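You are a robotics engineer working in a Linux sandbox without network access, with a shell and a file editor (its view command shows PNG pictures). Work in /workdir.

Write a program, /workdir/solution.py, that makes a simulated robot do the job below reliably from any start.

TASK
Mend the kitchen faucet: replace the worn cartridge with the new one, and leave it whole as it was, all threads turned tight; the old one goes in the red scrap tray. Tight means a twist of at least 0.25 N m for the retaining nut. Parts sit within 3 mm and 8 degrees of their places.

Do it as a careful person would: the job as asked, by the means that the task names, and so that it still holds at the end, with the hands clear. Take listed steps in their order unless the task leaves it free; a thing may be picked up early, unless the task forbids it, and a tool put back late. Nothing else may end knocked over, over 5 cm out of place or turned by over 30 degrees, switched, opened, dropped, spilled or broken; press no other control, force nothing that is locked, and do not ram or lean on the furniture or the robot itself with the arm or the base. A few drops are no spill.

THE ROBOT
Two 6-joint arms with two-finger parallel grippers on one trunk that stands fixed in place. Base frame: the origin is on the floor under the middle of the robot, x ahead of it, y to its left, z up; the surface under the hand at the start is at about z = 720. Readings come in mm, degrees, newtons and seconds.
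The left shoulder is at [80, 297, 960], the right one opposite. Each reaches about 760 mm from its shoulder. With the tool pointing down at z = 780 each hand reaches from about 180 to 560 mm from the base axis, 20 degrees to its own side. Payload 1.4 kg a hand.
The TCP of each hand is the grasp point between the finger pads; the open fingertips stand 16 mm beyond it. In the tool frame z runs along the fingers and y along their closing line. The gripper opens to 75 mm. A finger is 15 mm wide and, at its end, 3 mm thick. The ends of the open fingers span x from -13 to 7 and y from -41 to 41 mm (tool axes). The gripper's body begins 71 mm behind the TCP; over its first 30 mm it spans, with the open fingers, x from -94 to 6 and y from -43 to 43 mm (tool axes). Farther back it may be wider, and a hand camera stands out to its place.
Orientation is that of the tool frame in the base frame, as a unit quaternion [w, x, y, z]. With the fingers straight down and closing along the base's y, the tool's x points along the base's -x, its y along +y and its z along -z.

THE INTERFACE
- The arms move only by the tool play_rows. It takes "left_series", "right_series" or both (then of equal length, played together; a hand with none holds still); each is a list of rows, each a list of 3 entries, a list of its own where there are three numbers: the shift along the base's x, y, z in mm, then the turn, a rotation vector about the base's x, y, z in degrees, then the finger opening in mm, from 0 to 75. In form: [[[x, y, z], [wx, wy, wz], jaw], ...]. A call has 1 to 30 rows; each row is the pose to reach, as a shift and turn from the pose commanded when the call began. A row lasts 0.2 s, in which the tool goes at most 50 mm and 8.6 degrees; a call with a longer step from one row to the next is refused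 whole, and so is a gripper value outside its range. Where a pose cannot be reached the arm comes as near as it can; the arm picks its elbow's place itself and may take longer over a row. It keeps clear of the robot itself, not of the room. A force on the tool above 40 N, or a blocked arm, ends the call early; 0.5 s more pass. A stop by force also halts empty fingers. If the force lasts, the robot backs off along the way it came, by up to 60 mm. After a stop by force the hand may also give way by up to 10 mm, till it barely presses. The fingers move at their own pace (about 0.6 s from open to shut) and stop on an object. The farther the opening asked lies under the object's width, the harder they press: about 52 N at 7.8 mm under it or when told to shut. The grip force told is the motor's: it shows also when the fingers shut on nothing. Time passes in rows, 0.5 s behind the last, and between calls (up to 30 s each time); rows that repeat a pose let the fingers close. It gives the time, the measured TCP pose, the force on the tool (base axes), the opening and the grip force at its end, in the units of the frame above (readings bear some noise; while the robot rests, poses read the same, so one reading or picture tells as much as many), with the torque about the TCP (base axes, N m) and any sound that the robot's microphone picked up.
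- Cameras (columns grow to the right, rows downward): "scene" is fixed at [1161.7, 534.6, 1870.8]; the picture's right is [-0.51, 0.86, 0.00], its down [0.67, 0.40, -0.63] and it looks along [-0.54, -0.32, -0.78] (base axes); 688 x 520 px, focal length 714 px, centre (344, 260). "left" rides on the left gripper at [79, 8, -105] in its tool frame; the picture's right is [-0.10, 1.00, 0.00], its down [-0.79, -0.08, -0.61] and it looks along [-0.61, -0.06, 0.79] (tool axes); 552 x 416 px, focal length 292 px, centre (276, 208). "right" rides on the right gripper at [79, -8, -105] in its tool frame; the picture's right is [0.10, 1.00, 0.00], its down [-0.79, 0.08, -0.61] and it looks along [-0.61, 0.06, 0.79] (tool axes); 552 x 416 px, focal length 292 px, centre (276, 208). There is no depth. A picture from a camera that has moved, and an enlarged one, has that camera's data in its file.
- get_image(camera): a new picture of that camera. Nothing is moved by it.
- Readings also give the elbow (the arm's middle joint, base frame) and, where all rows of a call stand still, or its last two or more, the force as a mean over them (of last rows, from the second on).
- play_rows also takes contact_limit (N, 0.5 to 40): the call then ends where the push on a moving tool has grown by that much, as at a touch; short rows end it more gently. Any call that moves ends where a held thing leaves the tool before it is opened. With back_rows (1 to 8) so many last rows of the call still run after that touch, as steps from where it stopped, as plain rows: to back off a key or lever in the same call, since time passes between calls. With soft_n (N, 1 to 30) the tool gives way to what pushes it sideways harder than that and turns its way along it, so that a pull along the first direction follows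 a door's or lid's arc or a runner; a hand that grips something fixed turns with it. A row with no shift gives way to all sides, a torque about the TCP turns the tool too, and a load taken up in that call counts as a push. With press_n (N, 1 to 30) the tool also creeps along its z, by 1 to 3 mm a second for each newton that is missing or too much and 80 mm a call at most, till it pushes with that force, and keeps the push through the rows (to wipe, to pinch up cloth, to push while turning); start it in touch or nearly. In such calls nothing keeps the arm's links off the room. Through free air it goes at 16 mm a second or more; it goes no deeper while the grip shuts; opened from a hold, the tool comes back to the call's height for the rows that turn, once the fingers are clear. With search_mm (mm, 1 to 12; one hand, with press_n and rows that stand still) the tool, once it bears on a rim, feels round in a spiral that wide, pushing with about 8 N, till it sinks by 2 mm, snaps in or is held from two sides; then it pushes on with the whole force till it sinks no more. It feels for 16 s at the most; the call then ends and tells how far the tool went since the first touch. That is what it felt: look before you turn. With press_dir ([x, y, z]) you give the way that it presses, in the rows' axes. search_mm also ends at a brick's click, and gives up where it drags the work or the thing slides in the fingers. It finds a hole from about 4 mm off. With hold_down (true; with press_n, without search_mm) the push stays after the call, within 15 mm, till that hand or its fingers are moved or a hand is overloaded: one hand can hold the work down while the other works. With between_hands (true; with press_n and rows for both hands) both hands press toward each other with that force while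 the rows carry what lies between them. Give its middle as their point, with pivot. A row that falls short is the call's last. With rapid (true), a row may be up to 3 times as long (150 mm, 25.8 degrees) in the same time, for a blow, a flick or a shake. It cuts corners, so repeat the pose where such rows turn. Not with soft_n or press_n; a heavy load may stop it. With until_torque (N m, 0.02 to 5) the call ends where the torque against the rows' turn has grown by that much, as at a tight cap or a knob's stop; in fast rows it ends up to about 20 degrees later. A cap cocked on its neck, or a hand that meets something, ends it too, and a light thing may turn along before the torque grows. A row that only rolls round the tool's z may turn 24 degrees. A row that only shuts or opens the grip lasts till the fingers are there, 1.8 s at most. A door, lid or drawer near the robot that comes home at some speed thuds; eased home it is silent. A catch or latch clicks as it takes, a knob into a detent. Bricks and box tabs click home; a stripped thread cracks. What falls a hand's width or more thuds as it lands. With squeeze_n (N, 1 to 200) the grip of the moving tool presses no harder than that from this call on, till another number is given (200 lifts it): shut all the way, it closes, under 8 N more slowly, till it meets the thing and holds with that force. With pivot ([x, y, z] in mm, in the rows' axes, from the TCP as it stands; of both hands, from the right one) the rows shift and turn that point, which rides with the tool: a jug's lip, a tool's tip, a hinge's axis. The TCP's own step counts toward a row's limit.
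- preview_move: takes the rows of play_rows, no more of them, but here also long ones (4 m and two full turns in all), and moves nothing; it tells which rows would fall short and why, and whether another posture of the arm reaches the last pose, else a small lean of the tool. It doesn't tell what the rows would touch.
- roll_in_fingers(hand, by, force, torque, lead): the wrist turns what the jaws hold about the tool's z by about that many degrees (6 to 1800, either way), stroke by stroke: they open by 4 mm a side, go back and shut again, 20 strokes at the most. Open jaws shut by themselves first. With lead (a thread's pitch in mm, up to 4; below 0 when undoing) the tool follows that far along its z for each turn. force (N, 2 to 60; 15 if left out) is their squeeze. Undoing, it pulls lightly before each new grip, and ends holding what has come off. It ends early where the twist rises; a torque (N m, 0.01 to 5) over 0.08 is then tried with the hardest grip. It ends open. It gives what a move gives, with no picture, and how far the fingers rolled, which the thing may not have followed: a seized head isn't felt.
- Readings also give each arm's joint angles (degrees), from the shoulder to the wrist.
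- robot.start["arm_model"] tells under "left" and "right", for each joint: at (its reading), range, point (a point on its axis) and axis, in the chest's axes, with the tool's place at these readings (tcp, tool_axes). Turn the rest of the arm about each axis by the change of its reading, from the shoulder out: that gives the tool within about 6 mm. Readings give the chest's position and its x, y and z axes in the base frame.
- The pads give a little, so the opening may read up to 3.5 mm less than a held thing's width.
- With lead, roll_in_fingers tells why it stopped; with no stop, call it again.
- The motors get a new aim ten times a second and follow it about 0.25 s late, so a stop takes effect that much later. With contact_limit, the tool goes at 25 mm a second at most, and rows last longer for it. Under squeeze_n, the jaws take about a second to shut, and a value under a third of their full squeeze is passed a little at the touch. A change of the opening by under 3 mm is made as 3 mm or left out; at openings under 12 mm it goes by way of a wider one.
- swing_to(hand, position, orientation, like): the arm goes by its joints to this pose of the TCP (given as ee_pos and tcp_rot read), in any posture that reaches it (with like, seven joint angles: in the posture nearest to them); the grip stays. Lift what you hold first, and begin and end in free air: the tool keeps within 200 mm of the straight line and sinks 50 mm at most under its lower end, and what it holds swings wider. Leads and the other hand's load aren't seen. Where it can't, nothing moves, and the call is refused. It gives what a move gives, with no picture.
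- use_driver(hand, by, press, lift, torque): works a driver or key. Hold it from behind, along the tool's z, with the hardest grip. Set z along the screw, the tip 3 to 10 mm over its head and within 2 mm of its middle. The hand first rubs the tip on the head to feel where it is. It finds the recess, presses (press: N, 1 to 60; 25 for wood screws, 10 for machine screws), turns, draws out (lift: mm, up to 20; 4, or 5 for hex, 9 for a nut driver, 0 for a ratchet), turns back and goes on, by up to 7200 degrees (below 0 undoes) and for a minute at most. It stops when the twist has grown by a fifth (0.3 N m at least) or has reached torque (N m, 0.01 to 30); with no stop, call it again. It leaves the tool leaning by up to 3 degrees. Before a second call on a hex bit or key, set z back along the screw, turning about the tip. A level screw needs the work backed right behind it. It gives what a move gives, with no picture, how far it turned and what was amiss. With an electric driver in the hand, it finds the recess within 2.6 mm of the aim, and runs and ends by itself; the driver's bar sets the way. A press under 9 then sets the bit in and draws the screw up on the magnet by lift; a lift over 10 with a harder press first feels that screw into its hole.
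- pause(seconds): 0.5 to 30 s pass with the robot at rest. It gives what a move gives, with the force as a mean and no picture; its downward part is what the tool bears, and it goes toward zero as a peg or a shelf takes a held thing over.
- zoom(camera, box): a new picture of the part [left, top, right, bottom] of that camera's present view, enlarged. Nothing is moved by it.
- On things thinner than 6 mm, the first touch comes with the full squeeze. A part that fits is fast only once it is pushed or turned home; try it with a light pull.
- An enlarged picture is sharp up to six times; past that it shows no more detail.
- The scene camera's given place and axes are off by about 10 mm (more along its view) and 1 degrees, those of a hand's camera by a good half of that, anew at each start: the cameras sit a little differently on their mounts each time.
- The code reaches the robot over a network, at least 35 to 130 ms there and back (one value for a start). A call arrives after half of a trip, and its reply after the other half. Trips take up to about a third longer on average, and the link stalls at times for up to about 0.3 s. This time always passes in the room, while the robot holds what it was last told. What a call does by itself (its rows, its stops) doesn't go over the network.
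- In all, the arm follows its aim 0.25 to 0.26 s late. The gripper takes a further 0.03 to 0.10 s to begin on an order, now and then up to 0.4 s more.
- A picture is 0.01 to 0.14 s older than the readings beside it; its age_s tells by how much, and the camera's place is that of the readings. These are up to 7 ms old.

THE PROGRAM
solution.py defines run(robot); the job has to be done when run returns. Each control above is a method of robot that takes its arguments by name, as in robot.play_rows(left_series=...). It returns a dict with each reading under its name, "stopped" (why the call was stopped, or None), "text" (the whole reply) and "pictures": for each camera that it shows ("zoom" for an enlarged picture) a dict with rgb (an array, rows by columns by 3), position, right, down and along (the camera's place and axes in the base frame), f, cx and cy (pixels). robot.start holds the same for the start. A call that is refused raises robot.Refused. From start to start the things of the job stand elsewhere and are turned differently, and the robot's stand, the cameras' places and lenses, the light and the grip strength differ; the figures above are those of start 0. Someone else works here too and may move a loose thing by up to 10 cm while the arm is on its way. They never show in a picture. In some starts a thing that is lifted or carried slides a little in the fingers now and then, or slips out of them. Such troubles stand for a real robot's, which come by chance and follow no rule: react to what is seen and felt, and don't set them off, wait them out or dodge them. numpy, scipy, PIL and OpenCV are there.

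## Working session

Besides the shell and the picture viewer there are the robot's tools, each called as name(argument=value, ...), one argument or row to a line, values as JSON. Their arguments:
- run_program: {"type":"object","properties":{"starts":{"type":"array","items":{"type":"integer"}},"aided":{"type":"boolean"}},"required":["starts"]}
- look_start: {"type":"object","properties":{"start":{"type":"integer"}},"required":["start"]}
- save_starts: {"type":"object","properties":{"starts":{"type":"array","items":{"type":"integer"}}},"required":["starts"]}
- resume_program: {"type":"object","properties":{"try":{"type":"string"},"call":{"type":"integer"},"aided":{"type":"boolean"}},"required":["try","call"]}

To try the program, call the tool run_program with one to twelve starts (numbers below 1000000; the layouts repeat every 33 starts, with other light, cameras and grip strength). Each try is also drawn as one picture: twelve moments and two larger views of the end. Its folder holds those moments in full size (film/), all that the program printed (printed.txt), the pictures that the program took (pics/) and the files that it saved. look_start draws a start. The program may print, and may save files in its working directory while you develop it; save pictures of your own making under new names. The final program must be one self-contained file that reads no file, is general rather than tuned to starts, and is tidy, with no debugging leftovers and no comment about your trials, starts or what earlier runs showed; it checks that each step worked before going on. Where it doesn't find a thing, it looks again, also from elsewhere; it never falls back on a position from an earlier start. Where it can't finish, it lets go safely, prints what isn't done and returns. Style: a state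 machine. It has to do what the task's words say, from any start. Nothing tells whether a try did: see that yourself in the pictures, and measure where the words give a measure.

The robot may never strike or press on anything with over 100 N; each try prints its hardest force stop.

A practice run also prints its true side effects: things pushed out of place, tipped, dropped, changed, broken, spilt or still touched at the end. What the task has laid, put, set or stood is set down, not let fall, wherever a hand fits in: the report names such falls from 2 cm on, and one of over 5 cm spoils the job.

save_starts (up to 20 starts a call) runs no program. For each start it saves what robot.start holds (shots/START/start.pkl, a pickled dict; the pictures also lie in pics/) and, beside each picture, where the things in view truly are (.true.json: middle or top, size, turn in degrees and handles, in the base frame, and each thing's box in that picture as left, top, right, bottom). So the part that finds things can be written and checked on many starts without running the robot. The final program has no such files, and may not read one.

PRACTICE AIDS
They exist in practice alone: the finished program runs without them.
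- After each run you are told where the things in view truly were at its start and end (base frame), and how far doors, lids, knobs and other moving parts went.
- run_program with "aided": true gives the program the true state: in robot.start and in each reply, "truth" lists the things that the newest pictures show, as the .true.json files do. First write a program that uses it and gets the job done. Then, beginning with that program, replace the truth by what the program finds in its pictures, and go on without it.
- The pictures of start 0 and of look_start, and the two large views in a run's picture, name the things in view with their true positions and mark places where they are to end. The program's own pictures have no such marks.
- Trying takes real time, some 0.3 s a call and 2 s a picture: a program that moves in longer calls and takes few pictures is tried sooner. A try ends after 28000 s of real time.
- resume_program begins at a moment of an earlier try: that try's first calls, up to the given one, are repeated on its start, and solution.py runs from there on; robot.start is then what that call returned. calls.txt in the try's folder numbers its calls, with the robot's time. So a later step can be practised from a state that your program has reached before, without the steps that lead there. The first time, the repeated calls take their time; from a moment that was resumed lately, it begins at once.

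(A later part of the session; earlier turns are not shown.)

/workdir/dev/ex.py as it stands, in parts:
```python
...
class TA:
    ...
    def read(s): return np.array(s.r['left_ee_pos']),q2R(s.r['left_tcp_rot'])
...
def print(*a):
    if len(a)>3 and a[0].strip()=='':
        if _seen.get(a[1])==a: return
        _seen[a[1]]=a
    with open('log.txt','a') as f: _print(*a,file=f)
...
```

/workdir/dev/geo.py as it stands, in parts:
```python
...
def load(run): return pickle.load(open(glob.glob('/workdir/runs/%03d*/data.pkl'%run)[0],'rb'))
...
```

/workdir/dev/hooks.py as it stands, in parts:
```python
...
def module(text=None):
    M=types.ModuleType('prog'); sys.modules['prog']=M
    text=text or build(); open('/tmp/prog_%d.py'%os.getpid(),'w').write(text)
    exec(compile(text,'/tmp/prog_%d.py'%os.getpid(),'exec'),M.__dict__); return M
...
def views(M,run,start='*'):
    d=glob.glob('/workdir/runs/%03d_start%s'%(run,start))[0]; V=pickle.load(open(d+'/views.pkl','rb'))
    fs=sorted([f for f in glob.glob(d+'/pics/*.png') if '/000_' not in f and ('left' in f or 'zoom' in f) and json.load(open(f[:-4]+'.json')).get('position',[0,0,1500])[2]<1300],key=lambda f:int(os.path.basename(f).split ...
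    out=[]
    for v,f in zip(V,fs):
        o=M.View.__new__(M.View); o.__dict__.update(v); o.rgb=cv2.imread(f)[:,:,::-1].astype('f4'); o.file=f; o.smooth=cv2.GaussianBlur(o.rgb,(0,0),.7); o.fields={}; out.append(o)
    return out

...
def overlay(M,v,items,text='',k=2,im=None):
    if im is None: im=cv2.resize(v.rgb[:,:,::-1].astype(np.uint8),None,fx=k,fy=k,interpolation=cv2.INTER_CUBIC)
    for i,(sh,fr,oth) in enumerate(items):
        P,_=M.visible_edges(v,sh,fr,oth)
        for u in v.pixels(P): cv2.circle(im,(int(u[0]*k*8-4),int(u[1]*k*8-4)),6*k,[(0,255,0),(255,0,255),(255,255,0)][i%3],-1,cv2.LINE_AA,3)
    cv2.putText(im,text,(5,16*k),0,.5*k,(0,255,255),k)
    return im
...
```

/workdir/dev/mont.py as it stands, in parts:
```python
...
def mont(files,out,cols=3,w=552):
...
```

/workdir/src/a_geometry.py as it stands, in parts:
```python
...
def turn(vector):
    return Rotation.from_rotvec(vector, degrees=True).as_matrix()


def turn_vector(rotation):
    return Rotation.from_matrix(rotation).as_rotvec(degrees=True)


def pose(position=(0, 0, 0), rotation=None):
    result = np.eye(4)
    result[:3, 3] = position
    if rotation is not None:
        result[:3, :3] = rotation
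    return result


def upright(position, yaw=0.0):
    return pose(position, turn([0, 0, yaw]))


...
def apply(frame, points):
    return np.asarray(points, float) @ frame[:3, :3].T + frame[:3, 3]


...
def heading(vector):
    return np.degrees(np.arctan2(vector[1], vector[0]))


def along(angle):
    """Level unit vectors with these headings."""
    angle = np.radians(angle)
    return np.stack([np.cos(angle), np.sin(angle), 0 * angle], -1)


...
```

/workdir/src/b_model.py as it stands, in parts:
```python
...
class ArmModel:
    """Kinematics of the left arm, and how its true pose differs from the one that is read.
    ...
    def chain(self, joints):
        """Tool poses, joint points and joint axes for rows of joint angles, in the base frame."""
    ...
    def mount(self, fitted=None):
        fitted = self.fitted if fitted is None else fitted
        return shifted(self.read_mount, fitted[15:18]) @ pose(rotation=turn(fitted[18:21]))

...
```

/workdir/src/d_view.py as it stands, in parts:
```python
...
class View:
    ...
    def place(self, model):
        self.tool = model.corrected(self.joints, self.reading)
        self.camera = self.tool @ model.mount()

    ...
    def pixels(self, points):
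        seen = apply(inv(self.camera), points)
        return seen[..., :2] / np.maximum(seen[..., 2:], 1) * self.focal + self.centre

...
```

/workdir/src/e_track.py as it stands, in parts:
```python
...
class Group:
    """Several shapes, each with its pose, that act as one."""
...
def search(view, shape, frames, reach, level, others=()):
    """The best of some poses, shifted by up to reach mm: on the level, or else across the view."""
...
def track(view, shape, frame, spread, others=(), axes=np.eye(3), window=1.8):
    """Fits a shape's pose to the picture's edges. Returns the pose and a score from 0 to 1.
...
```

View /workdir/tmp/m.png

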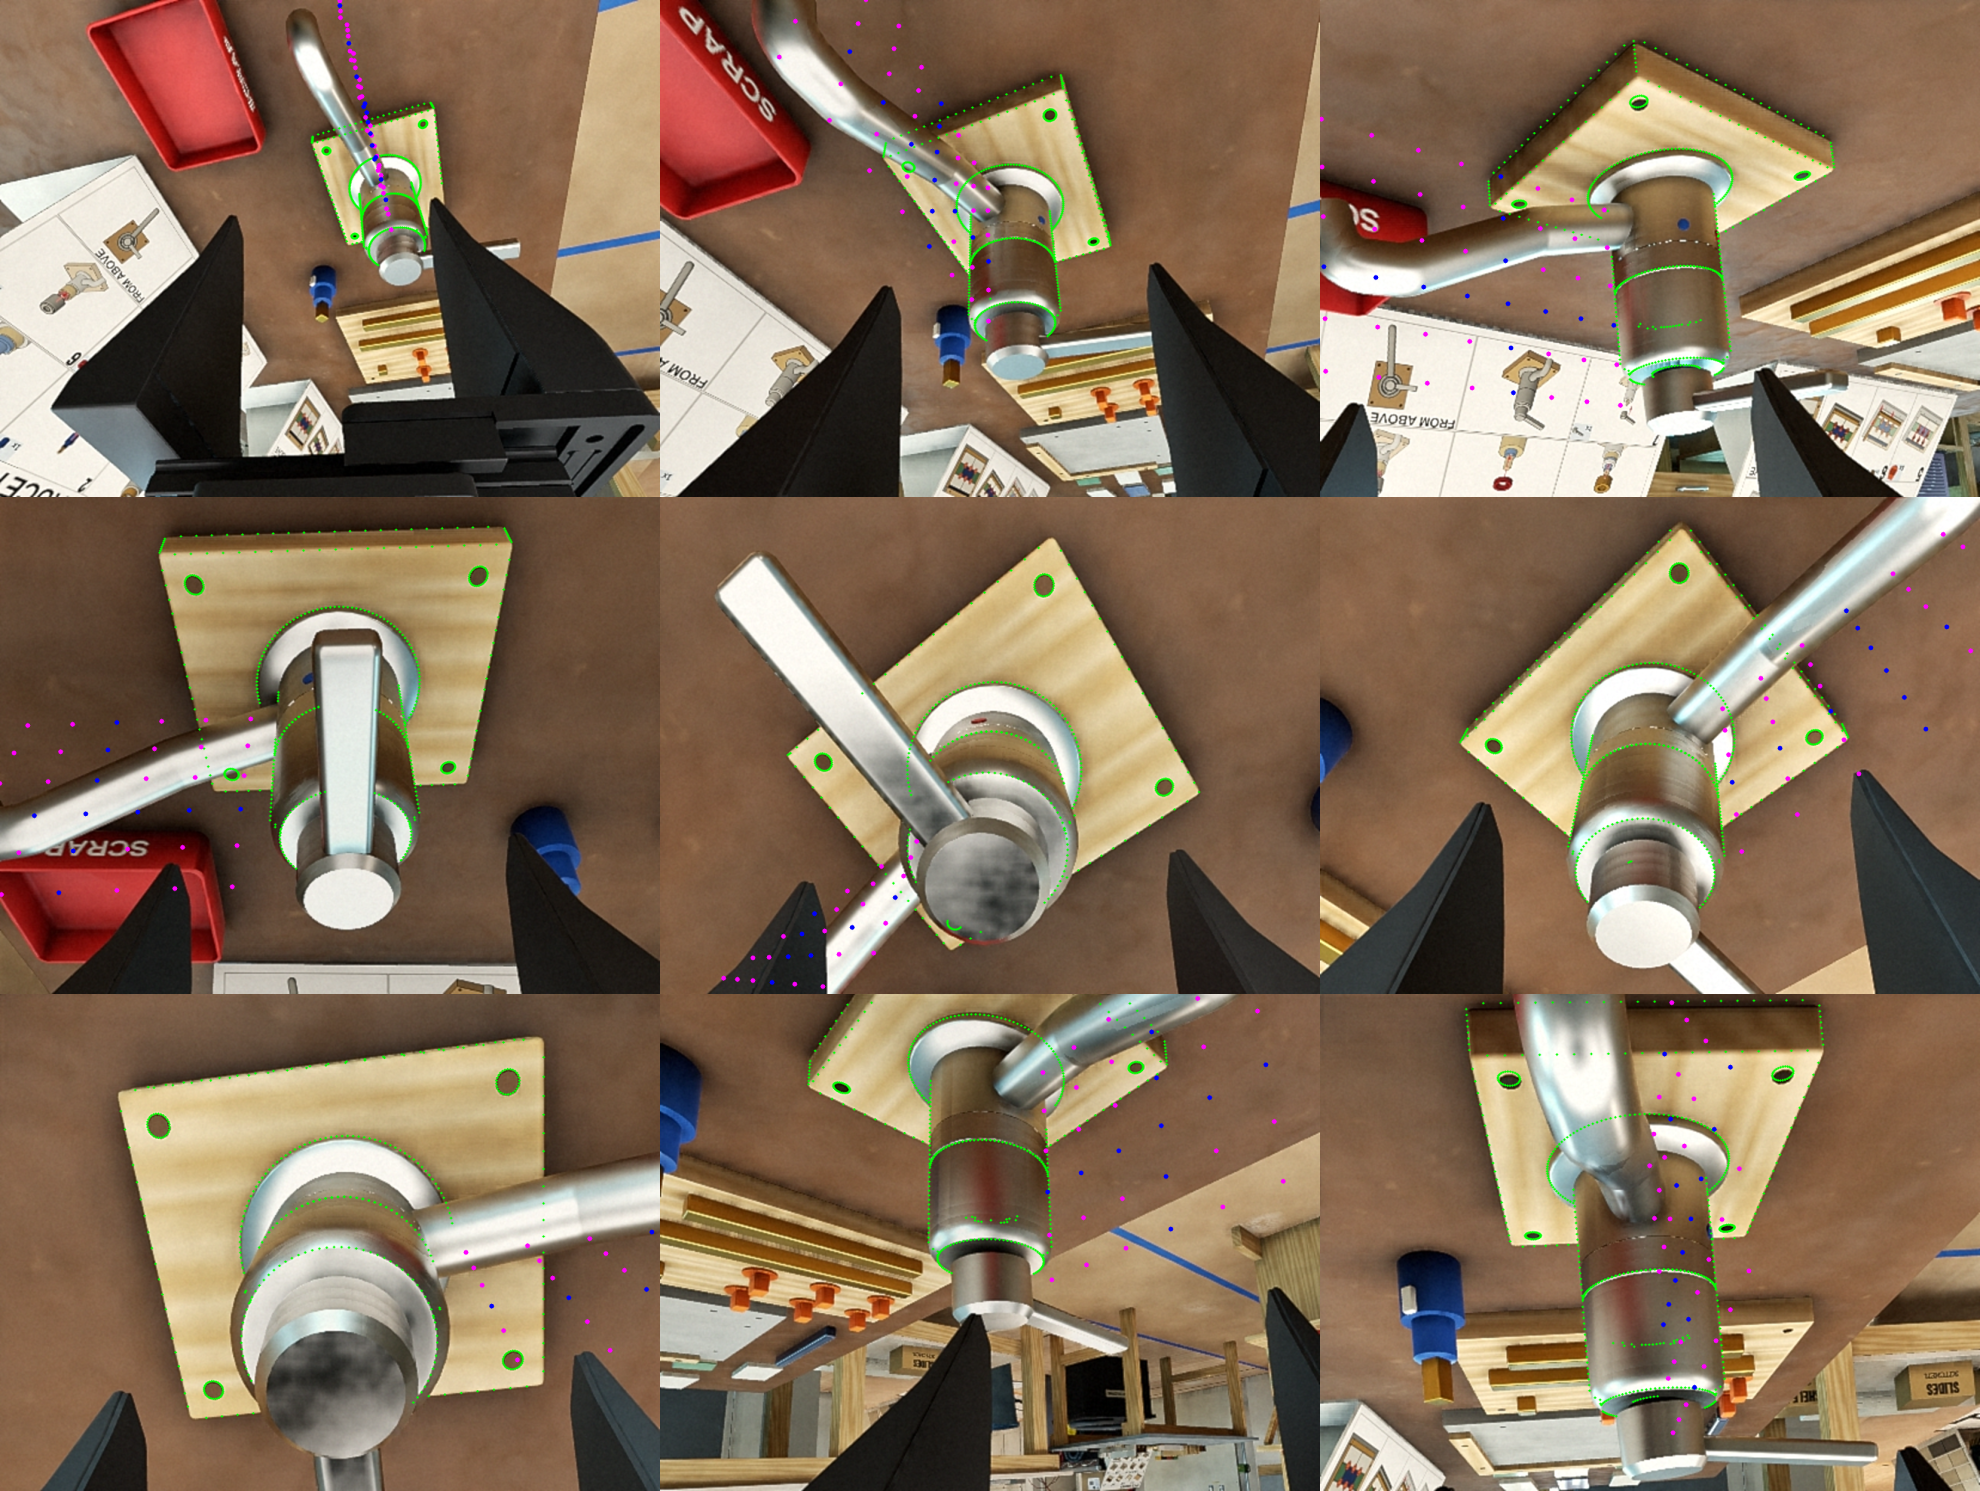

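```bash
cd /workdir; cat > tmp/s5.py <<'E'
exec(open('/workdir/dev/hooks.py').read()); M=module(); globals().update({k:v for k,v in vars(M).items() if not k.startswith('__')})
G=Group([(BODY,np.eye(4)),(DOME,upright([0,0,74]))]); L=[(LEVER,pose([0,0,121.3],turn([-3,0,0])@turn([0,0,90])))]
D={}
for k in (0,2):
    m,S=pickle.load(open('runs/018_start%d/fitted.pkl'%k,'rb')); R=[]
    for v,h,u in S:
        v.place(m); fr=search(v,G,[np.eye(4)],4,False,L)
        for w in (2.5,1.5,1): fr,sc=track(v,G,fr,[5,5,5,2,2,2],L,window=w)
        R.append((v.joints,v.reading,inv(fr)@v.camera))
    D[k]=(m,R)
m=ArmModel(pickle.load(open('shots/3/start.pkl','rb'))); m.fitted=pickle.load(open('runs/016_start3/fitted.pkl','rb')); R=[]
for v in views(M,16,3)[-11:]:
    v.place(m); fr=search(v,G,[np.eye(4)],4,False,L)
    for w in (2.5,1.5,1): fr,sc=track(v,G,fr,[5,5,5,2,2,2],L,window=w)
    if sc>.5: R.append((v.joints,v.reading,inv(fr)@v.camera))
D[3]=(m,R); print(len(R))
pickle.dump(D,open('tmp/cal.pkl','wb'))
E
python3 tmp/s5.py; cat > tmp/s6.py <<'E'
exec(open('/workdir/dev/hooks.py').read()); M=module(); globals().update({k:v for k,v in vars(M).items() if not k.startswith('__')})
D=pickle.load(open('tmp/cal.pkl','rb'))
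def torq(m,q):
    tools,points,axes=m.chain(q); lumps=np.concatenate([points,tools[:,None,:3,3]],1); masses=np.triu(np.tile(m.MASSES,(6,1)),1)
    return (axes*np.cross(masses@lumps-masses.sum(1)[:,None]*points,-9.81e-3*UP)).sum(2)
for k,(m,R) in D.items():
    q=np.array([r[0] for r in R]); rd=np.array([r[1] for r in R]); C=np.array([r[2] for r in R]); tq=torq(m,q); off=inv(m.chain(q)[0])@rd
    dq=np.sign(np.diff(np.r_[q[:1]*0,q],axis=0))
    if k==0: print(np.c_[q,tq])
    print('start',k,'offset spread',off[:,:3,3].std(0),turn_vector(off[:,:3,:3]).std(0))
    for name in ('','play','dir','tilt','play tilt','fs','play fs'):
        def res(x,full=False):
            e=x[21:]; qq=q+x[3:9]+x[9:15]*tq
            if 'play' in name: qq=qq+e[:6]*np.tanh(tq/.05)
            if 'dir' in name: qq=qq+e[:6]*dq
            W=pose(-x[:3])
            if 'tilt' in name: W=pose(rotation=turn([e[6],e[7],0]))@W
            P=W@m.chain(qq)[0]@off@m.mount(x); C2=C.copy()
            if 'fs' in name: C2[:,:3,3]=(C2[:,:3,3]-[0,0,50])*(1+e[8]/100)+[0,0,50]
            E=C2@inv(P); r=np.c_[(E@[0,0,50,1])[:,:3]-[0,0,50],turn_vector(E[:,:3,:3])]
            if full: return r
            return np.r_[(r/[.5,.5,.5,.1,.1,.1]).ravel(),(x[:21]-m.guess)/m.SPREAD,e/.5]
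        x=np.r_[m.fitted,np.zeros(9)]; x=least_squares(res,x).x; r=res(x,True)
        print('%-10s'%name,'rms',np.sqrt((r**2).mean(0)),'mount',x[15:21],'sag',x[9:15],'extra',x[21:][x[21:].round(3)!=0])
E
python3 tmp/s6.py
```

```text
10
[[ 22.6   27.8   71.6   76.4   90.5   12.5    0.     9.19   5.21   0.15   0.02  -0.  ]
 [ 22.     7.5  110.6   40.6   89.6   -1.3    0.     6.57   5.45   0.54   0.     0.  ]
 [-15.6  -12.9  134.3   41.    47.7  -67.9    0.     3.42   5.33   0.5    0.29   0.  ]
 [ 17.5   39.4   64.6   70.9   74.8  -75.2    0.    10.75   5.32   0.25   0.05   0.  ]
 [ 33.1   42.3   64.    72.2   98.8  -95.3    0.    11.02   5.27   0.2   -0.19   0.  ]
 [ 40.8   33.3   81.    78.9   93.3  -17.5    0.     9.42   4.73  -0.26  -0.06  -0.  ]
 [ 22.8   48.5   50.1   79.8   88.6   68.9    0.    11.61   5.21   0.15   0.11  -0.  ]
 [ 13.5   36.1   74.1   67.4   79.1   94.6    0.    10.29   5.26   0.22   0.21  -0.  ]
 [ 43.5   21.9   95.7   63.3  128.4   90.4    0.     8.25   5.06   0.14  -0.27   0.  ]
 [ 55.4  -15.6  141.8   21.   129.9   44.8    0.     3.15   5.45   0.76  -0.26   0.  ]]
start 0 offset spread [0.23 0.44 0.33] [0.06 0.03 0.03]
           rms [0.86 0.94 0.75 0.23 0.29 0.08] mount [10.03 -3.35 -2.2   0.33 -0.46 -0.37] sag [-0.   -0.    0.04  0.25 -0.69 -0.01] extra []
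play       rms [0.78 0.89 0.76 0.24 0.28 0.09] mount [ 9.98 -3.37 -2.38  0.32 -0.48 -0.37] sag [ 0.   -0.01 -0.02  0.12 -0.09 -0.  ] extra [ 0.02  0.01  0.07 -0.18 -0.22]
dir        rms [0.72 0.77 0.81 0.23 0.25 0.1 ] mount [ 9.63 -3.51 -2.95  0.35 -0.49 -0.39] sag [-0.   -0.03 -0.14  0.16 -0.94  0.  ] extra [-0.09  0.08 -0.01 -0.09 -0.09  0.06]
tilt       rms [0.75 0.81 0.6  0.17 0.26 0.1 ] mount [ 9.76 -3.21 -2.31  0.42 -0.48 -0.41] sag [ 0.    0.01  0.27  0.19 -0.05  0.  ] extra [ 0.12 -0.71]
play tilt  rms [0.62 0.83 0.56 0.17 0.25 0.1 ] mount [ 9.82 -3.29 -2.21  0.4  -0.49 -0.42] sag [ 0.   -0.01  0.18 -0.13  0.16  0.  ] extra [ 0.04 -0.03  0.19 -0.1   0.22  0.25 -0.6 ]
fs         rms [0.66 0.84 0.73 0.23 0.29 0.08] mount [11.32 -3.38 -4.22  0.34 -0.46 -0.36] sag [ 0.   -0.02  0.03  0.16 -0.66 -0.01] extra [1.02]
play fs    rms [0.62 0.77 0.75 0.24 0.28 0.09] mount [11.15 -3.39 -4.19  0.32 -0.48 -0.37] sag [-0.   -0.02 -0.02  0.06 -0.12 -0.  ] extra [ 0.03  0.03  0.06 -0.16 -0.22  0.93]
start 2 offset spread [0.36 0.33 0.25] [0.08 0.06 0.04]
           rms [1.16 0.57 0.9  0.18 0.25 0.1 ] mount [-3.85 -0.1   6.58 -0.11 -0.36 -0.21] sag [-0.    0.    0.    0.79  0.28  0.  ] extra []
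play       rms [1.13 0.58 0.89 0.18 0.25 0.09] mount [-3.76 -0.08  6.93 -0.1  -0.36 -0.21] sag [-0.    0.    0.01  0.79 -0.06  0.  ] extra [ 0.01 -0.04  0.06  0.1   0.09]
dir        rms [1.15 0.58 0.91 0.18 0.25 0.08] mount [-3.74 -0.17  6.91 -0.11 -0.35 -0.21] sag [ 0.    0.   -0.01  0.78  0.27  0.  ] extra [ 0.02 -0.01 -0.01  0.01  0.07]
tilt       rms [1.08 0.7  0.46 0.17 0.25 0.07] mount [-3.91 -0.12  6.69 -0.1  -0.36 -0.22] sag [ 0.   -0.    0.04  0.72  0.26  0.  ] extra [ 0.41 -0.08]
play tilt  rms [1.06 0.7  0.47 0.18 0.25 0.07] mount [-3.88 -0.11  6.82 -0.09 -0.36 -0.22] sag [ 0.   -0.    0.04  0.72  0.15  0.  ] extra [ 0.02 -0.04  0.07  0.04  0.06  0.39 -0.11]
fs         rms [1.16 0.5  0.9  0.18 0.25 0.1 ] mount [-3.08 -0.09  5.36 -0.11 -0.36 -0.21] sag [ 0.   -0.    0.01  0.75  0.29  0.  ] extra [0.61]
play fs    rms [1.13 0.53 0.89 0.18 0.25 0.09] mount [-3.06 -0.07  5.76 -0.1  -0.36 -0.21] sag [-0.   -0.    0.02  0.75 -0.02  0.  ] extra [ 0.02 -0.04  0.04  0.1   0.09  0.57]
start 3 offset spread [0.36 0.32 0.22] [0.03 0.04 0.04]
           rms [0.36 0.55 0.51 0.11 0.1  0.13] mount [ 0.39 -2.81 -0.22  0.06 -0.06 -0.08] sag [-0.    0.08  0.06  0.69 -0.42  0.01] extra []
play       rms [0.37 0.49 0.46 0.11 0.08 0.12] mount [ 0.42 -2.82 -0.18  0.08 -0.06 -0.08] sag [ 0.    0.04 -0.07  0.15 -0.    0.01] extra [-0.08  0.06  0.24 -0.11  0.48]
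dir        rms [0.26 0.39 0.43 0.08 0.11 0.1 ] mount [-0.04 -2.83 -0.57  0.04 -0.09 -0.1 ] sag [ 0.   -0.01  0.08  0.49 -0.19  0.01] extra [-0.06 -0.05 -0.08 -0.07  0.05 -0.03]
tilt       rms [0.37 0.56 0.5  0.09 0.1  0.13] mount [ 0.28 -2.82 -0.47  0.09 -0.06 -0.08] sag [ 0.    0.08  0.09  0.66 -0.28  0.01] extra [-0.09 -0.41]
play tilt  rms [0.38 0.5  0.46 0.1  0.08 0.12] mount [ 0.38 -2.82 -0.11  0.11 -0.06 -0.08] sag [ 0.    0.04 -0.07  0.09  0.03  0.01] extra [-0.05  0.06  0.26 -0.09  0.46 -0.1  -0.34]
fs         rms [0.36 0.54 0.5  0.11 0.09 0.13] mount [ 0.19 -2.83 -0.05  0.06 -0.06 -0.08] sag [ 0.    0.09  0.06  0.71 -0.42  0.01] extra [-0.17]
play fs    rms [0.38 0.49 0.45 0.11 0.08 0.12] mount [ 0.31 -2.82 -0.09  0.08 -0.06 -0.08] sag [-0.    0.05 -0.07  0.16 -0.    0.01] extra [-0.08  0.06  0.24 -0.11  0.48 -0.09]
```

```bash
cd /workdir; cat > tmp/s7.py <<'E'
exec(open('/workdir/tmp/s6.py').read().split('for k,(m,R)')[0])
for k,(m,R0) in D.items():
  for drop in ((),(2,len(R0)-1,len(R0)-2)) if k!=3 else ((),):
    R=[r for i,r in enumerate(R0) if i not in drop]
    q=np.array([r[0] for r in R]); rd=np.array([r[1] for r in R]); C=np.array([r[2] for r in R]); tq=torq(m,q); off=inv(m.chain(q)[0])@rd
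    def res(x,full=False):
        qq=q+x[3:9]+x[9:15]*tq
        P=pose(rotation=turn([x[21],x[22],0]))@pose(-x[:3])@m.chain(qq)[0]@off@m.mount(x)
        E=C@inv(P); r=np.c_[(E@[0,0,50,1])[:,:3]-[0,0,50],turn_vector(E[:,:3,:3])]
        if full: return r,np.c_[np.einsum('nji,nj->ni',P[:,:3,:3],r[:,:3]),np.einsum('nji,nj->ni',P[:,:3,:3],r[:,3:])]
        return np.r_[(r/[.5,.5,.5,.1,.1,.1]).ravel(),(x[:21]-m.guess)/m.SPREAD,x[21:]/.5]
    x=least_squares(res,np.r_[m.fitted,0,0]).x; r,rc=res(x,True); s=(inv(C)@[0,0,50,1])
    print(k,np.sqrt((r**2).mean(0)),x[15:]); print(np.c_[rc,s[:,:2]/s[:,2:3],s[:,2]])
E
python3 tmp/s7.py
python3 - <<'E'
import cv2,numpy as np
for k in (0,2,11,12):
    im=cv2.imread('/workdir/runs/018_start%d/pics/003_left.png'%k).astype('f4').sum(2); P=[]
    for y in range(3,180,4):
        g=np.diff(cv2.GaussianBlur(im,(0,0),1)[y]); i=380+np.argmax(g[380:545]); P.append((y,i+.5*(g[i-1]-g[i+1])/(g[i-1]-2*g[i]+g[i+1])))
    P=np.array(P); ok=np.ones(len(P),bool)
    for t in (20,8,3,1):
        c=np.polyfit(P[ok,0]-90,P[ok,1],2); ok=abs(np.polyval(c,P[:,0]-90)-P[:,1])<t
    print(k,ok.sum(),'sagitta px',c[0]*90**2,c[2])
E
```

```text
0 [0.75 0.81 0.6  0.17 0.26 0.1 ] [ 9.76 -3.21 -2.31  0.42 -0.48 -0.41  0.12 -0.71]
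[[ -0.41  -0.52   1.29   0.31  -0.4   -0.2   -0.03  -0.16 344.54]
 [ -0.93   0.02   1.01  -0.3    0.     0.08  -0.    -0.17 312.52]
 [  0.44  -0.13  -0.54  -0.25   0.09   0.02   0.13  -0.29 382.12]
 [ -0.36   0.48  -0.84   0.22   0.     0.04   0.01  -0.3  265.52]
 [ -0.83   0.28   0.15   0.08  -0.07  -0.08   0.01  -0.24 261.89]
 [  1.34  -0.27  -0.28  -0.17   0.18   0.06   0.53   0.07 292.1 ]
 [ -0.91  -0.54  -1.17  -0.15  -0.09   0.13   0.1   -0.2  275.36]
 [  0.33   0.39   0.57  -0.13   0.03   0.03  -0.    -0.25 262.47]
 [  0.58  -0.3   -1.4   -0.21   0.    -0.    -0.27  -0.42 256.43]
 [  0.71   0.52   1.13   0.57   0.17  -0.06  -0.03  -0.37 335.91]]
0 [0.52 0.68 0.58 0.14 0.21 0.07] [ 9.21 -3.35 -3.43  0.48 -0.52 -0.46  0.21 -0.47]
[[ -0.19  -0.31   1.29   0.36  -0.36  -0.21  -0.03  -0.16 344.54]
 [ -0.48   0.42   0.47  -0.08   0.08   0.13  -0.    -0.17 312.52]
 [  0.31   0.19  -1.15   0.07   0.11   0.09   0.01  -0.3  265.52]
 [ -0.62  -0.01   0.13   0.    -0.05  -0.1    0.01  -0.24 261.89]
 [  0.59  -0.04  -0.03  -0.16   0.17  -0.     0.53   0.07 292.1 ]
 [ -0.36  -0.8   -1.13  -0.15  -0.07   0.1    0.1   -0.2  275.36]
 [  0.69   0.49   0.34  -0.06   0.09   0.02  -0.    -0.25 262.47]]
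2 [1.08 0.7  0.46 0.17 0.25 0.07] [-3.91 -0.12  6.69 -0.1  -0.36 -0.22  0.41 -0.08]
[[ -0.14  -0.4   -0.33  -0.44   0.12   0.09   0.17  -0.13 354.28]
 [  0.04  -0.53  -1.22  -0.28  -0.15  -0.05  -0.01  -0.19 316.84]
 [  0.61   0.65   1.01   0.51   0.07  -0.22   0.16  -0.32 372.36]
 [ -0.01   0.16  -0.78   0.04   0.    -0.03   0.    -0.32 261.32]
 [ -0.35   0.36   1.16  -0.02  -0.07   0.03   0.01  -0.23 254.72]
 [ -0.71   0.41  -0.12   0.14   0.01  -0.03  -0.02  -0.14 282.39]
 [ -0.82   0.33   0.58   0.27   0.08   0.01   0.    -0.24 257.82]
 [  0.42  -0.99  -1.94  -0.32  -0.04   0.01  -0.25  -0.44 258.11]
 [  0.98  -0.04   1.73   0.15   0.     0.02  -0.03  -0.4  334.82]]
2 [0.23 0.31 0.39 0.07 0.16 0.04] [-4.36 -0.65  0.68 -0.07 -0.33 -0.19  0.48 -0.34]
[[ -0.29  -0.28  -0.01  -0.31   0.14   0.1    0.17  -0.13 354.28]
 [  0.7   -0.09   0.05   0.1   -0.09  -0.04  -0.01  -0.19 316.84]
 [  0.22   0.5   -0.36   0.11   0.01  -0.03   0.    -0.32 261.32]
 [ -0.24   0.01   0.5   -0.08  -0.12  -0.     0.01  -0.23 254.72]
 [ -0.26   0.1   -0.44   0.05   0.01  -0.02  -0.02  -0.14 282.39]
 [ -0.13  -0.21   0.29   0.09   0.03  -0.02   0.    -0.24 257.82]]
3 [0.37 0.56 0.5  0.09 0.1  0.13] [ 0.28 -2.82 -0.47  0.09 -0.06 -0.08 -0.09 -0.41]
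[[  0.67  -0.14   0.57  -0.05  -0.06  -0.04   0.    -0.19 297.35]
 [ -0.41   0.63   0.38  -0.11   0.     0.07   0.01  -0.27 281.2 ]
 [ -0.93  -0.05  -0.26   0.12   0.01  -0.21   0.18  -0.29 263.3 ]
 [  0.08   0.51  -0.38  -0.14   0.02  -0.07   0.17  -0.08 288.1 ]
 [  0.26  -0.19  -0.01  -0.05   0.16  -0.01  -0.    -0.29 282.85]
 [ -0.23  -0.48  -1.15   0.06  -0.13   0.16  -0.14  -0.26 270.66]
 [ -0.34   0.55  -0.19  -0.07  -0.14   0.15  -0.12  -0.08 290.01]
 [ -0.05  -0.21  -0.09   0.28   0.16  -0.06   0.23  -0.29 259.03]
 [  0.56   0.08   0.09   0.     0.01  -0.02  -0.24  -0.26 264.52]
 [  0.37  -0.69   1.01  -0.12  -0.03   0.06   0.04   0.2  310.24]]
0 45 sagitta px 0.08698568235403745 426.9775183657484
2 44 sagitta px 0.1300659560821422 485.7411327091278[ WARN:0@0.053] global loadsave.cpp:275 findDecoder imread_('/workdir/runs/018_start11/pics/003_left.png'): can't open/read file: check file path/integrity
Traceback (most recent call last):
  File "<stdin>", line 3, in <module>
AttributeError: 'NoneType' object has no attribute 'astype'
```

```bash
cd /workdir; cat > tmp/s8.py <<'E'
exec(open('/workdir/dev/hooks.py').read()); M=module(); globals().update({k:v for k,v in vars(M).items() if not k.startswith('__')})
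ims=[]
for k,idx in ((0,(3,4,7)),(2,(4,5,6)),(11,(1,4,7))):
    m,S=pickle.load(open('runs/018_start%d/fitted.pkl'%k,'rb')); V=views(M,18,k)
    for i in idx:
        v=V[i]; v.place(m)
        for s in (-1,1):
            P=apply(v.tool,[[0,s*v.gap/2,16],[7,s*v.gap/2,16],[7,s*(v.gap/2+3),16],[0,s*(v.gap/2+3),16],[0,s*v.gap/2,16],[0,s*v.gap/2,0]]); u=v.pixels(P); sc=v.focal/292
            A=np.array([[8/sc,0,160-8/sc*(u[0,0]-.5)],[0,8/sc,90-8/sc*(u[0,1]-.5)]]); im=cv2.warpAffine(np.clip(v.rgb[:,:,::-1]*1.5,0,255).astype(np.uint8),A,(320,241),flags=cv2.INTER_CUBIC)
            cv2.polylines(im,[((u-u[0])*8/sc+[160,90]).astype(np.int32)],False,(0,255,0),1); ims.append(im)
mont(ims,'tmp/m.png',6,320)
E
python3 tmp/s8.py
```

```text
(no output)
```

View /workdir/tmp/m.png

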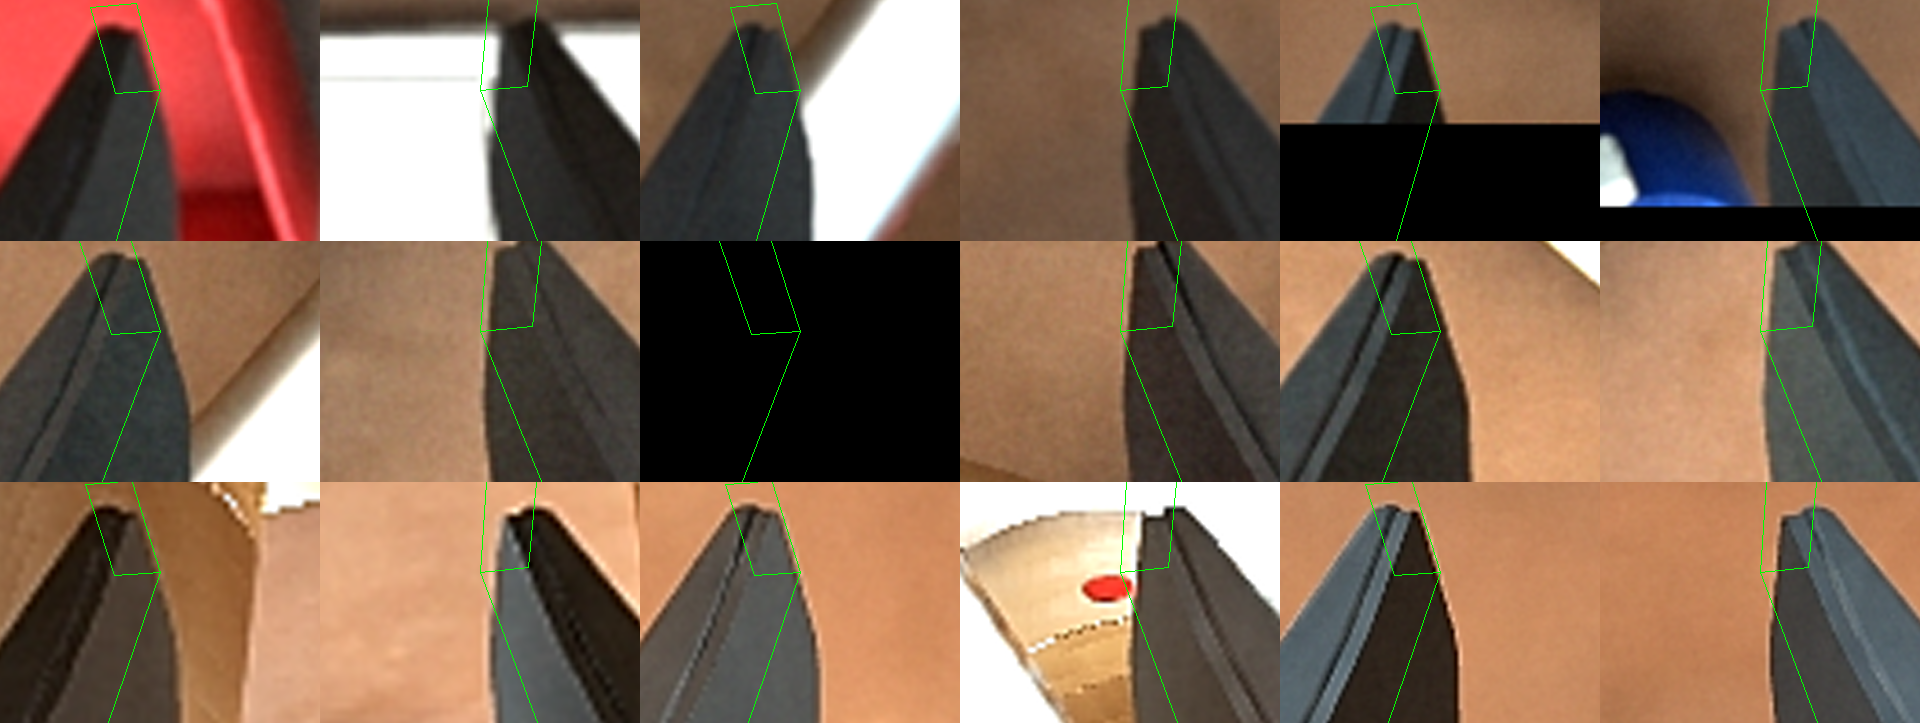

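```bash
cd /workdir; cat > tmp/s9.py <<'E'
exec(open('/workdir/dev/hooks.py').read()); M=module(); globals().update({k:v for k,v in vars(M).items() if not k.startswith('__')})
G=Group([(BODY,np.eye(4)),(DOME,upright([0,0,74]))]); L=[(LEVER,pose([0,0,121.3],turn([-3,0,0])@turn([0,0,90])))]
ims=[]
prof=np.array([(28,48),(58,55),(85,73),(112,91),(138,108),(158,104),(166,84)]); P=prof[:,:1]*along(-165.)+prof[:,1:]*UP
for k,idx in ((0,(0,1,2,3,8,9)),(2,(0,2,3))):
    m,S=pickle.load(open('runs/018_start%d/fitted.pkl'%k,'rb'))
    for i in idx:
        v=S[i][0]; v.place(m); fr,sc=track(v,G,search(v,G,[np.eye(4)],4,False,L),[2,2,2,.6,.6,.6],L,window=2.5)
        im=overlay(M,v,[])
        for p in apply(fr,P): cv2.circle(im,tuple((v.pixels(p)*2).astype(int)),int(2*11*v.focal/apply(inv(v.camera),p)[2]),(0,255,0),2)
        ims.append(im)
mont(ims,'tmp/m.png',3,600)
E
python3 tmp/s9.py
```

```text
(no output)
```

View /workdir/tmp/m.png

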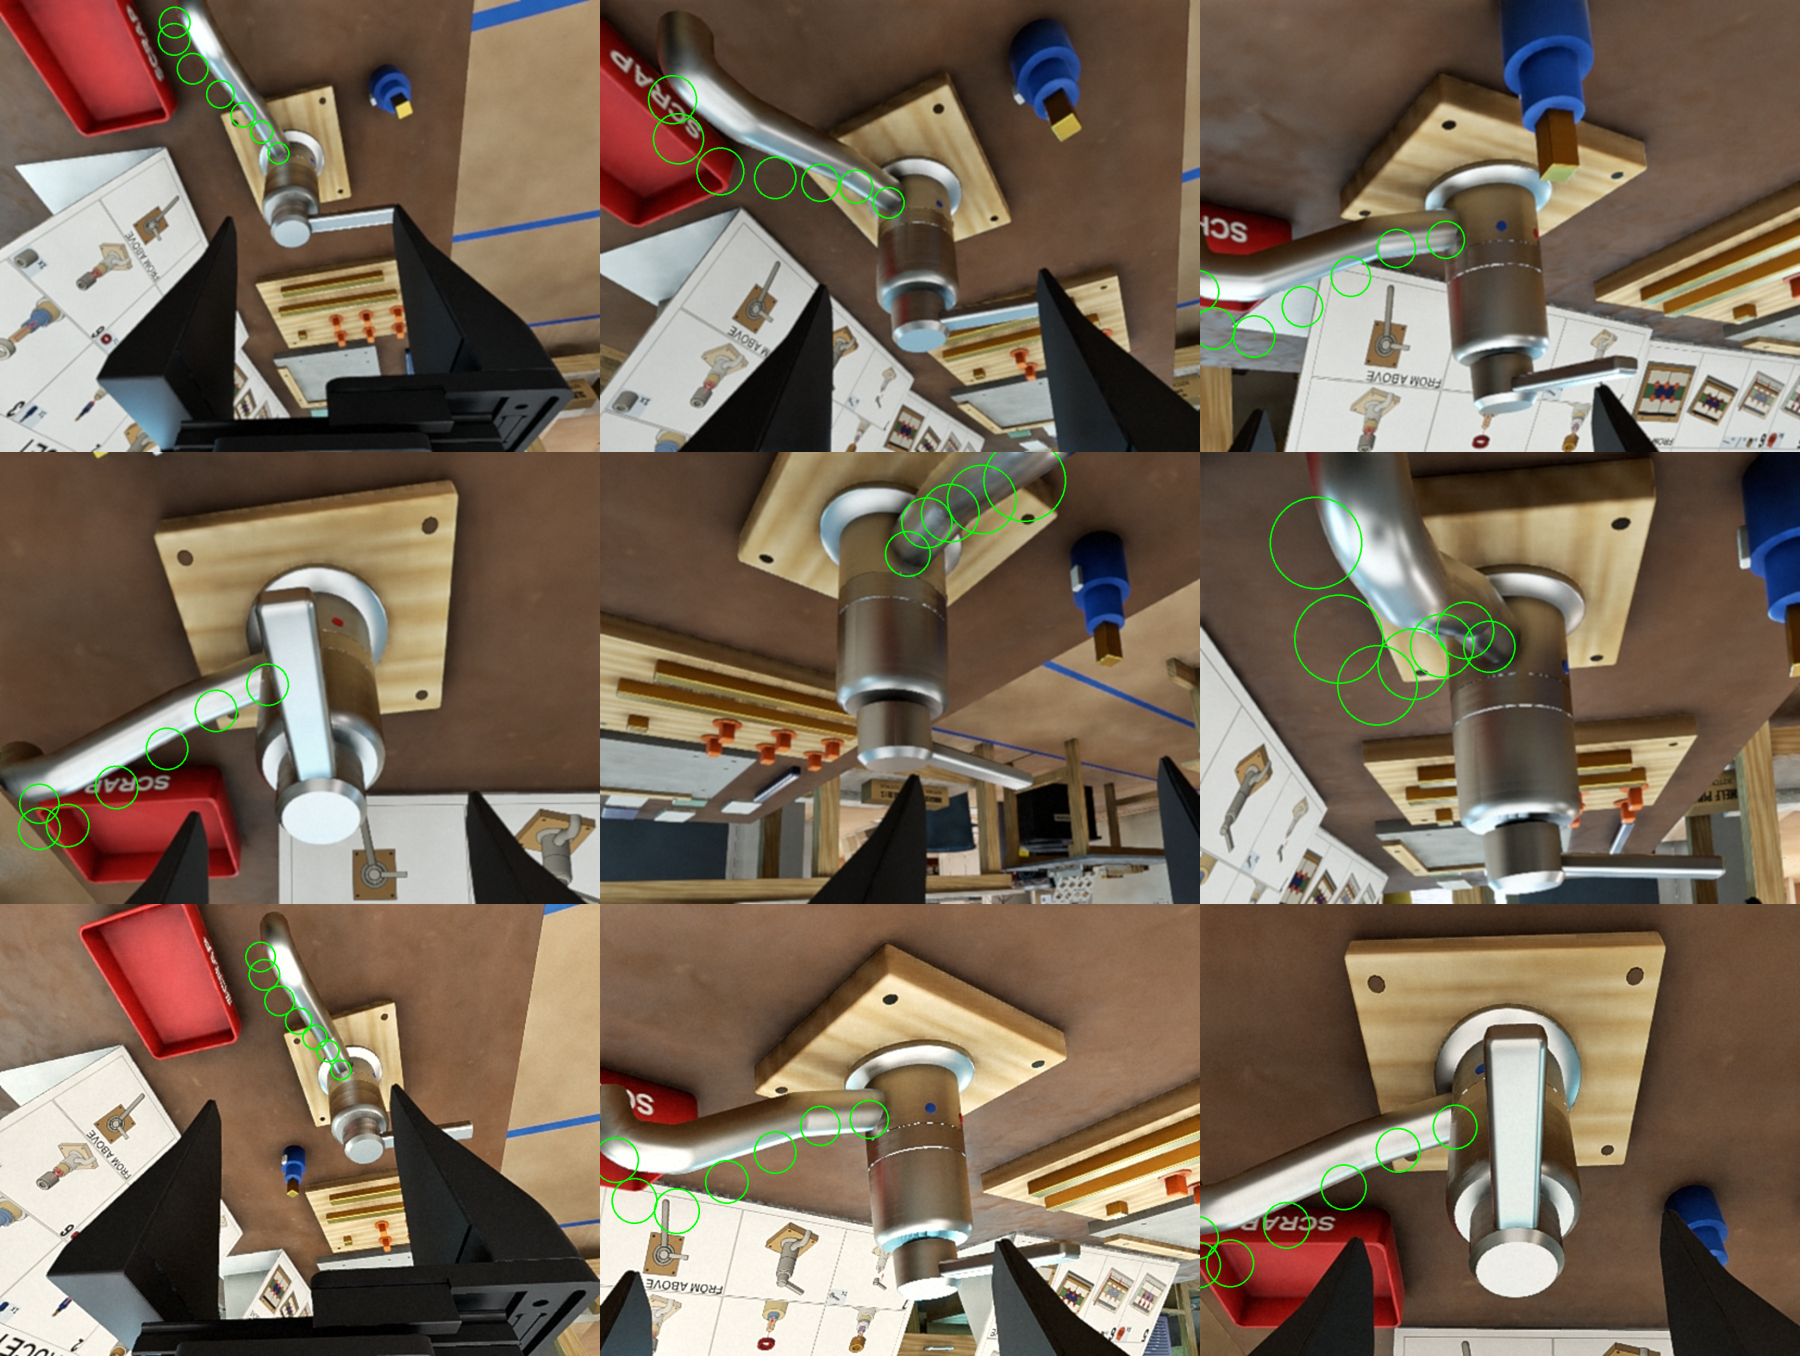

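```bash
cd /workdir; cat > tmp/s10.py <<'E'
exec(open('/workdir/dev/hooks.py').read()); M=module(); globals().update({k:v for k,v in vars(M).items() if not k.startswith('__')})
V={}
for k in (0,2):
    m,S=pickle.load(open('runs/018_start%d/fitted.pkl'%k,'rb'))
    for i,s in enumerate(S): s[0].place(m); V[k,i]=s[0]
def tri(obs):
    r=least_squares(lambda p:np.concatenate([V[k].pixels(p)-np.array(u)*552/600 for k,u in obs.items()]),[-100,0,60]); p=r.x; print(p,'r',norm(p[:2]).round(),'head',heading(p).round(1),r.fun)
tri({(0,1):(255,177),(0,2):(190,232),(0,3):(205,243),(2,2):(215,206)})
tri({(0,1):(145,122),(0,2):(45,287),(0,9):(200,150),(2,2):(70,250),(0,0):(212,55)})
tri({(0,1):(88,25),(2,0):(274,20),(2,2):(5,192)})
tri({(0,1):(97,70),(2,0):(277,45),(2,2):(18,232),(0,9):(160,45)})
E
python3 tmp/s10.py
```

```text
[-61.49 -11.98  46.83] r 63.0 head -169.0 [ 0.04 -6.15  0.75  0.83  1.23  3.14  2.14  0.64]
[-137.76  -26.76   84.79] r 140.0 head -169.0 [-7.28  1.59  5.49  1.56  3.02 -6.74  6.92  7.53 -2.98 -3.55]
[-173.02  -27.26   58.71] r 175.0 head -171.0 [-0.31  2.52  2.63 -0.62 -2.   -1.17]
[-162.12  -31.8    73.6 ] r 165.0 head -168.9 [-3.94  1.35 -2.18 -3.7   5.31 -1.62  0.78 -0.06]
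```

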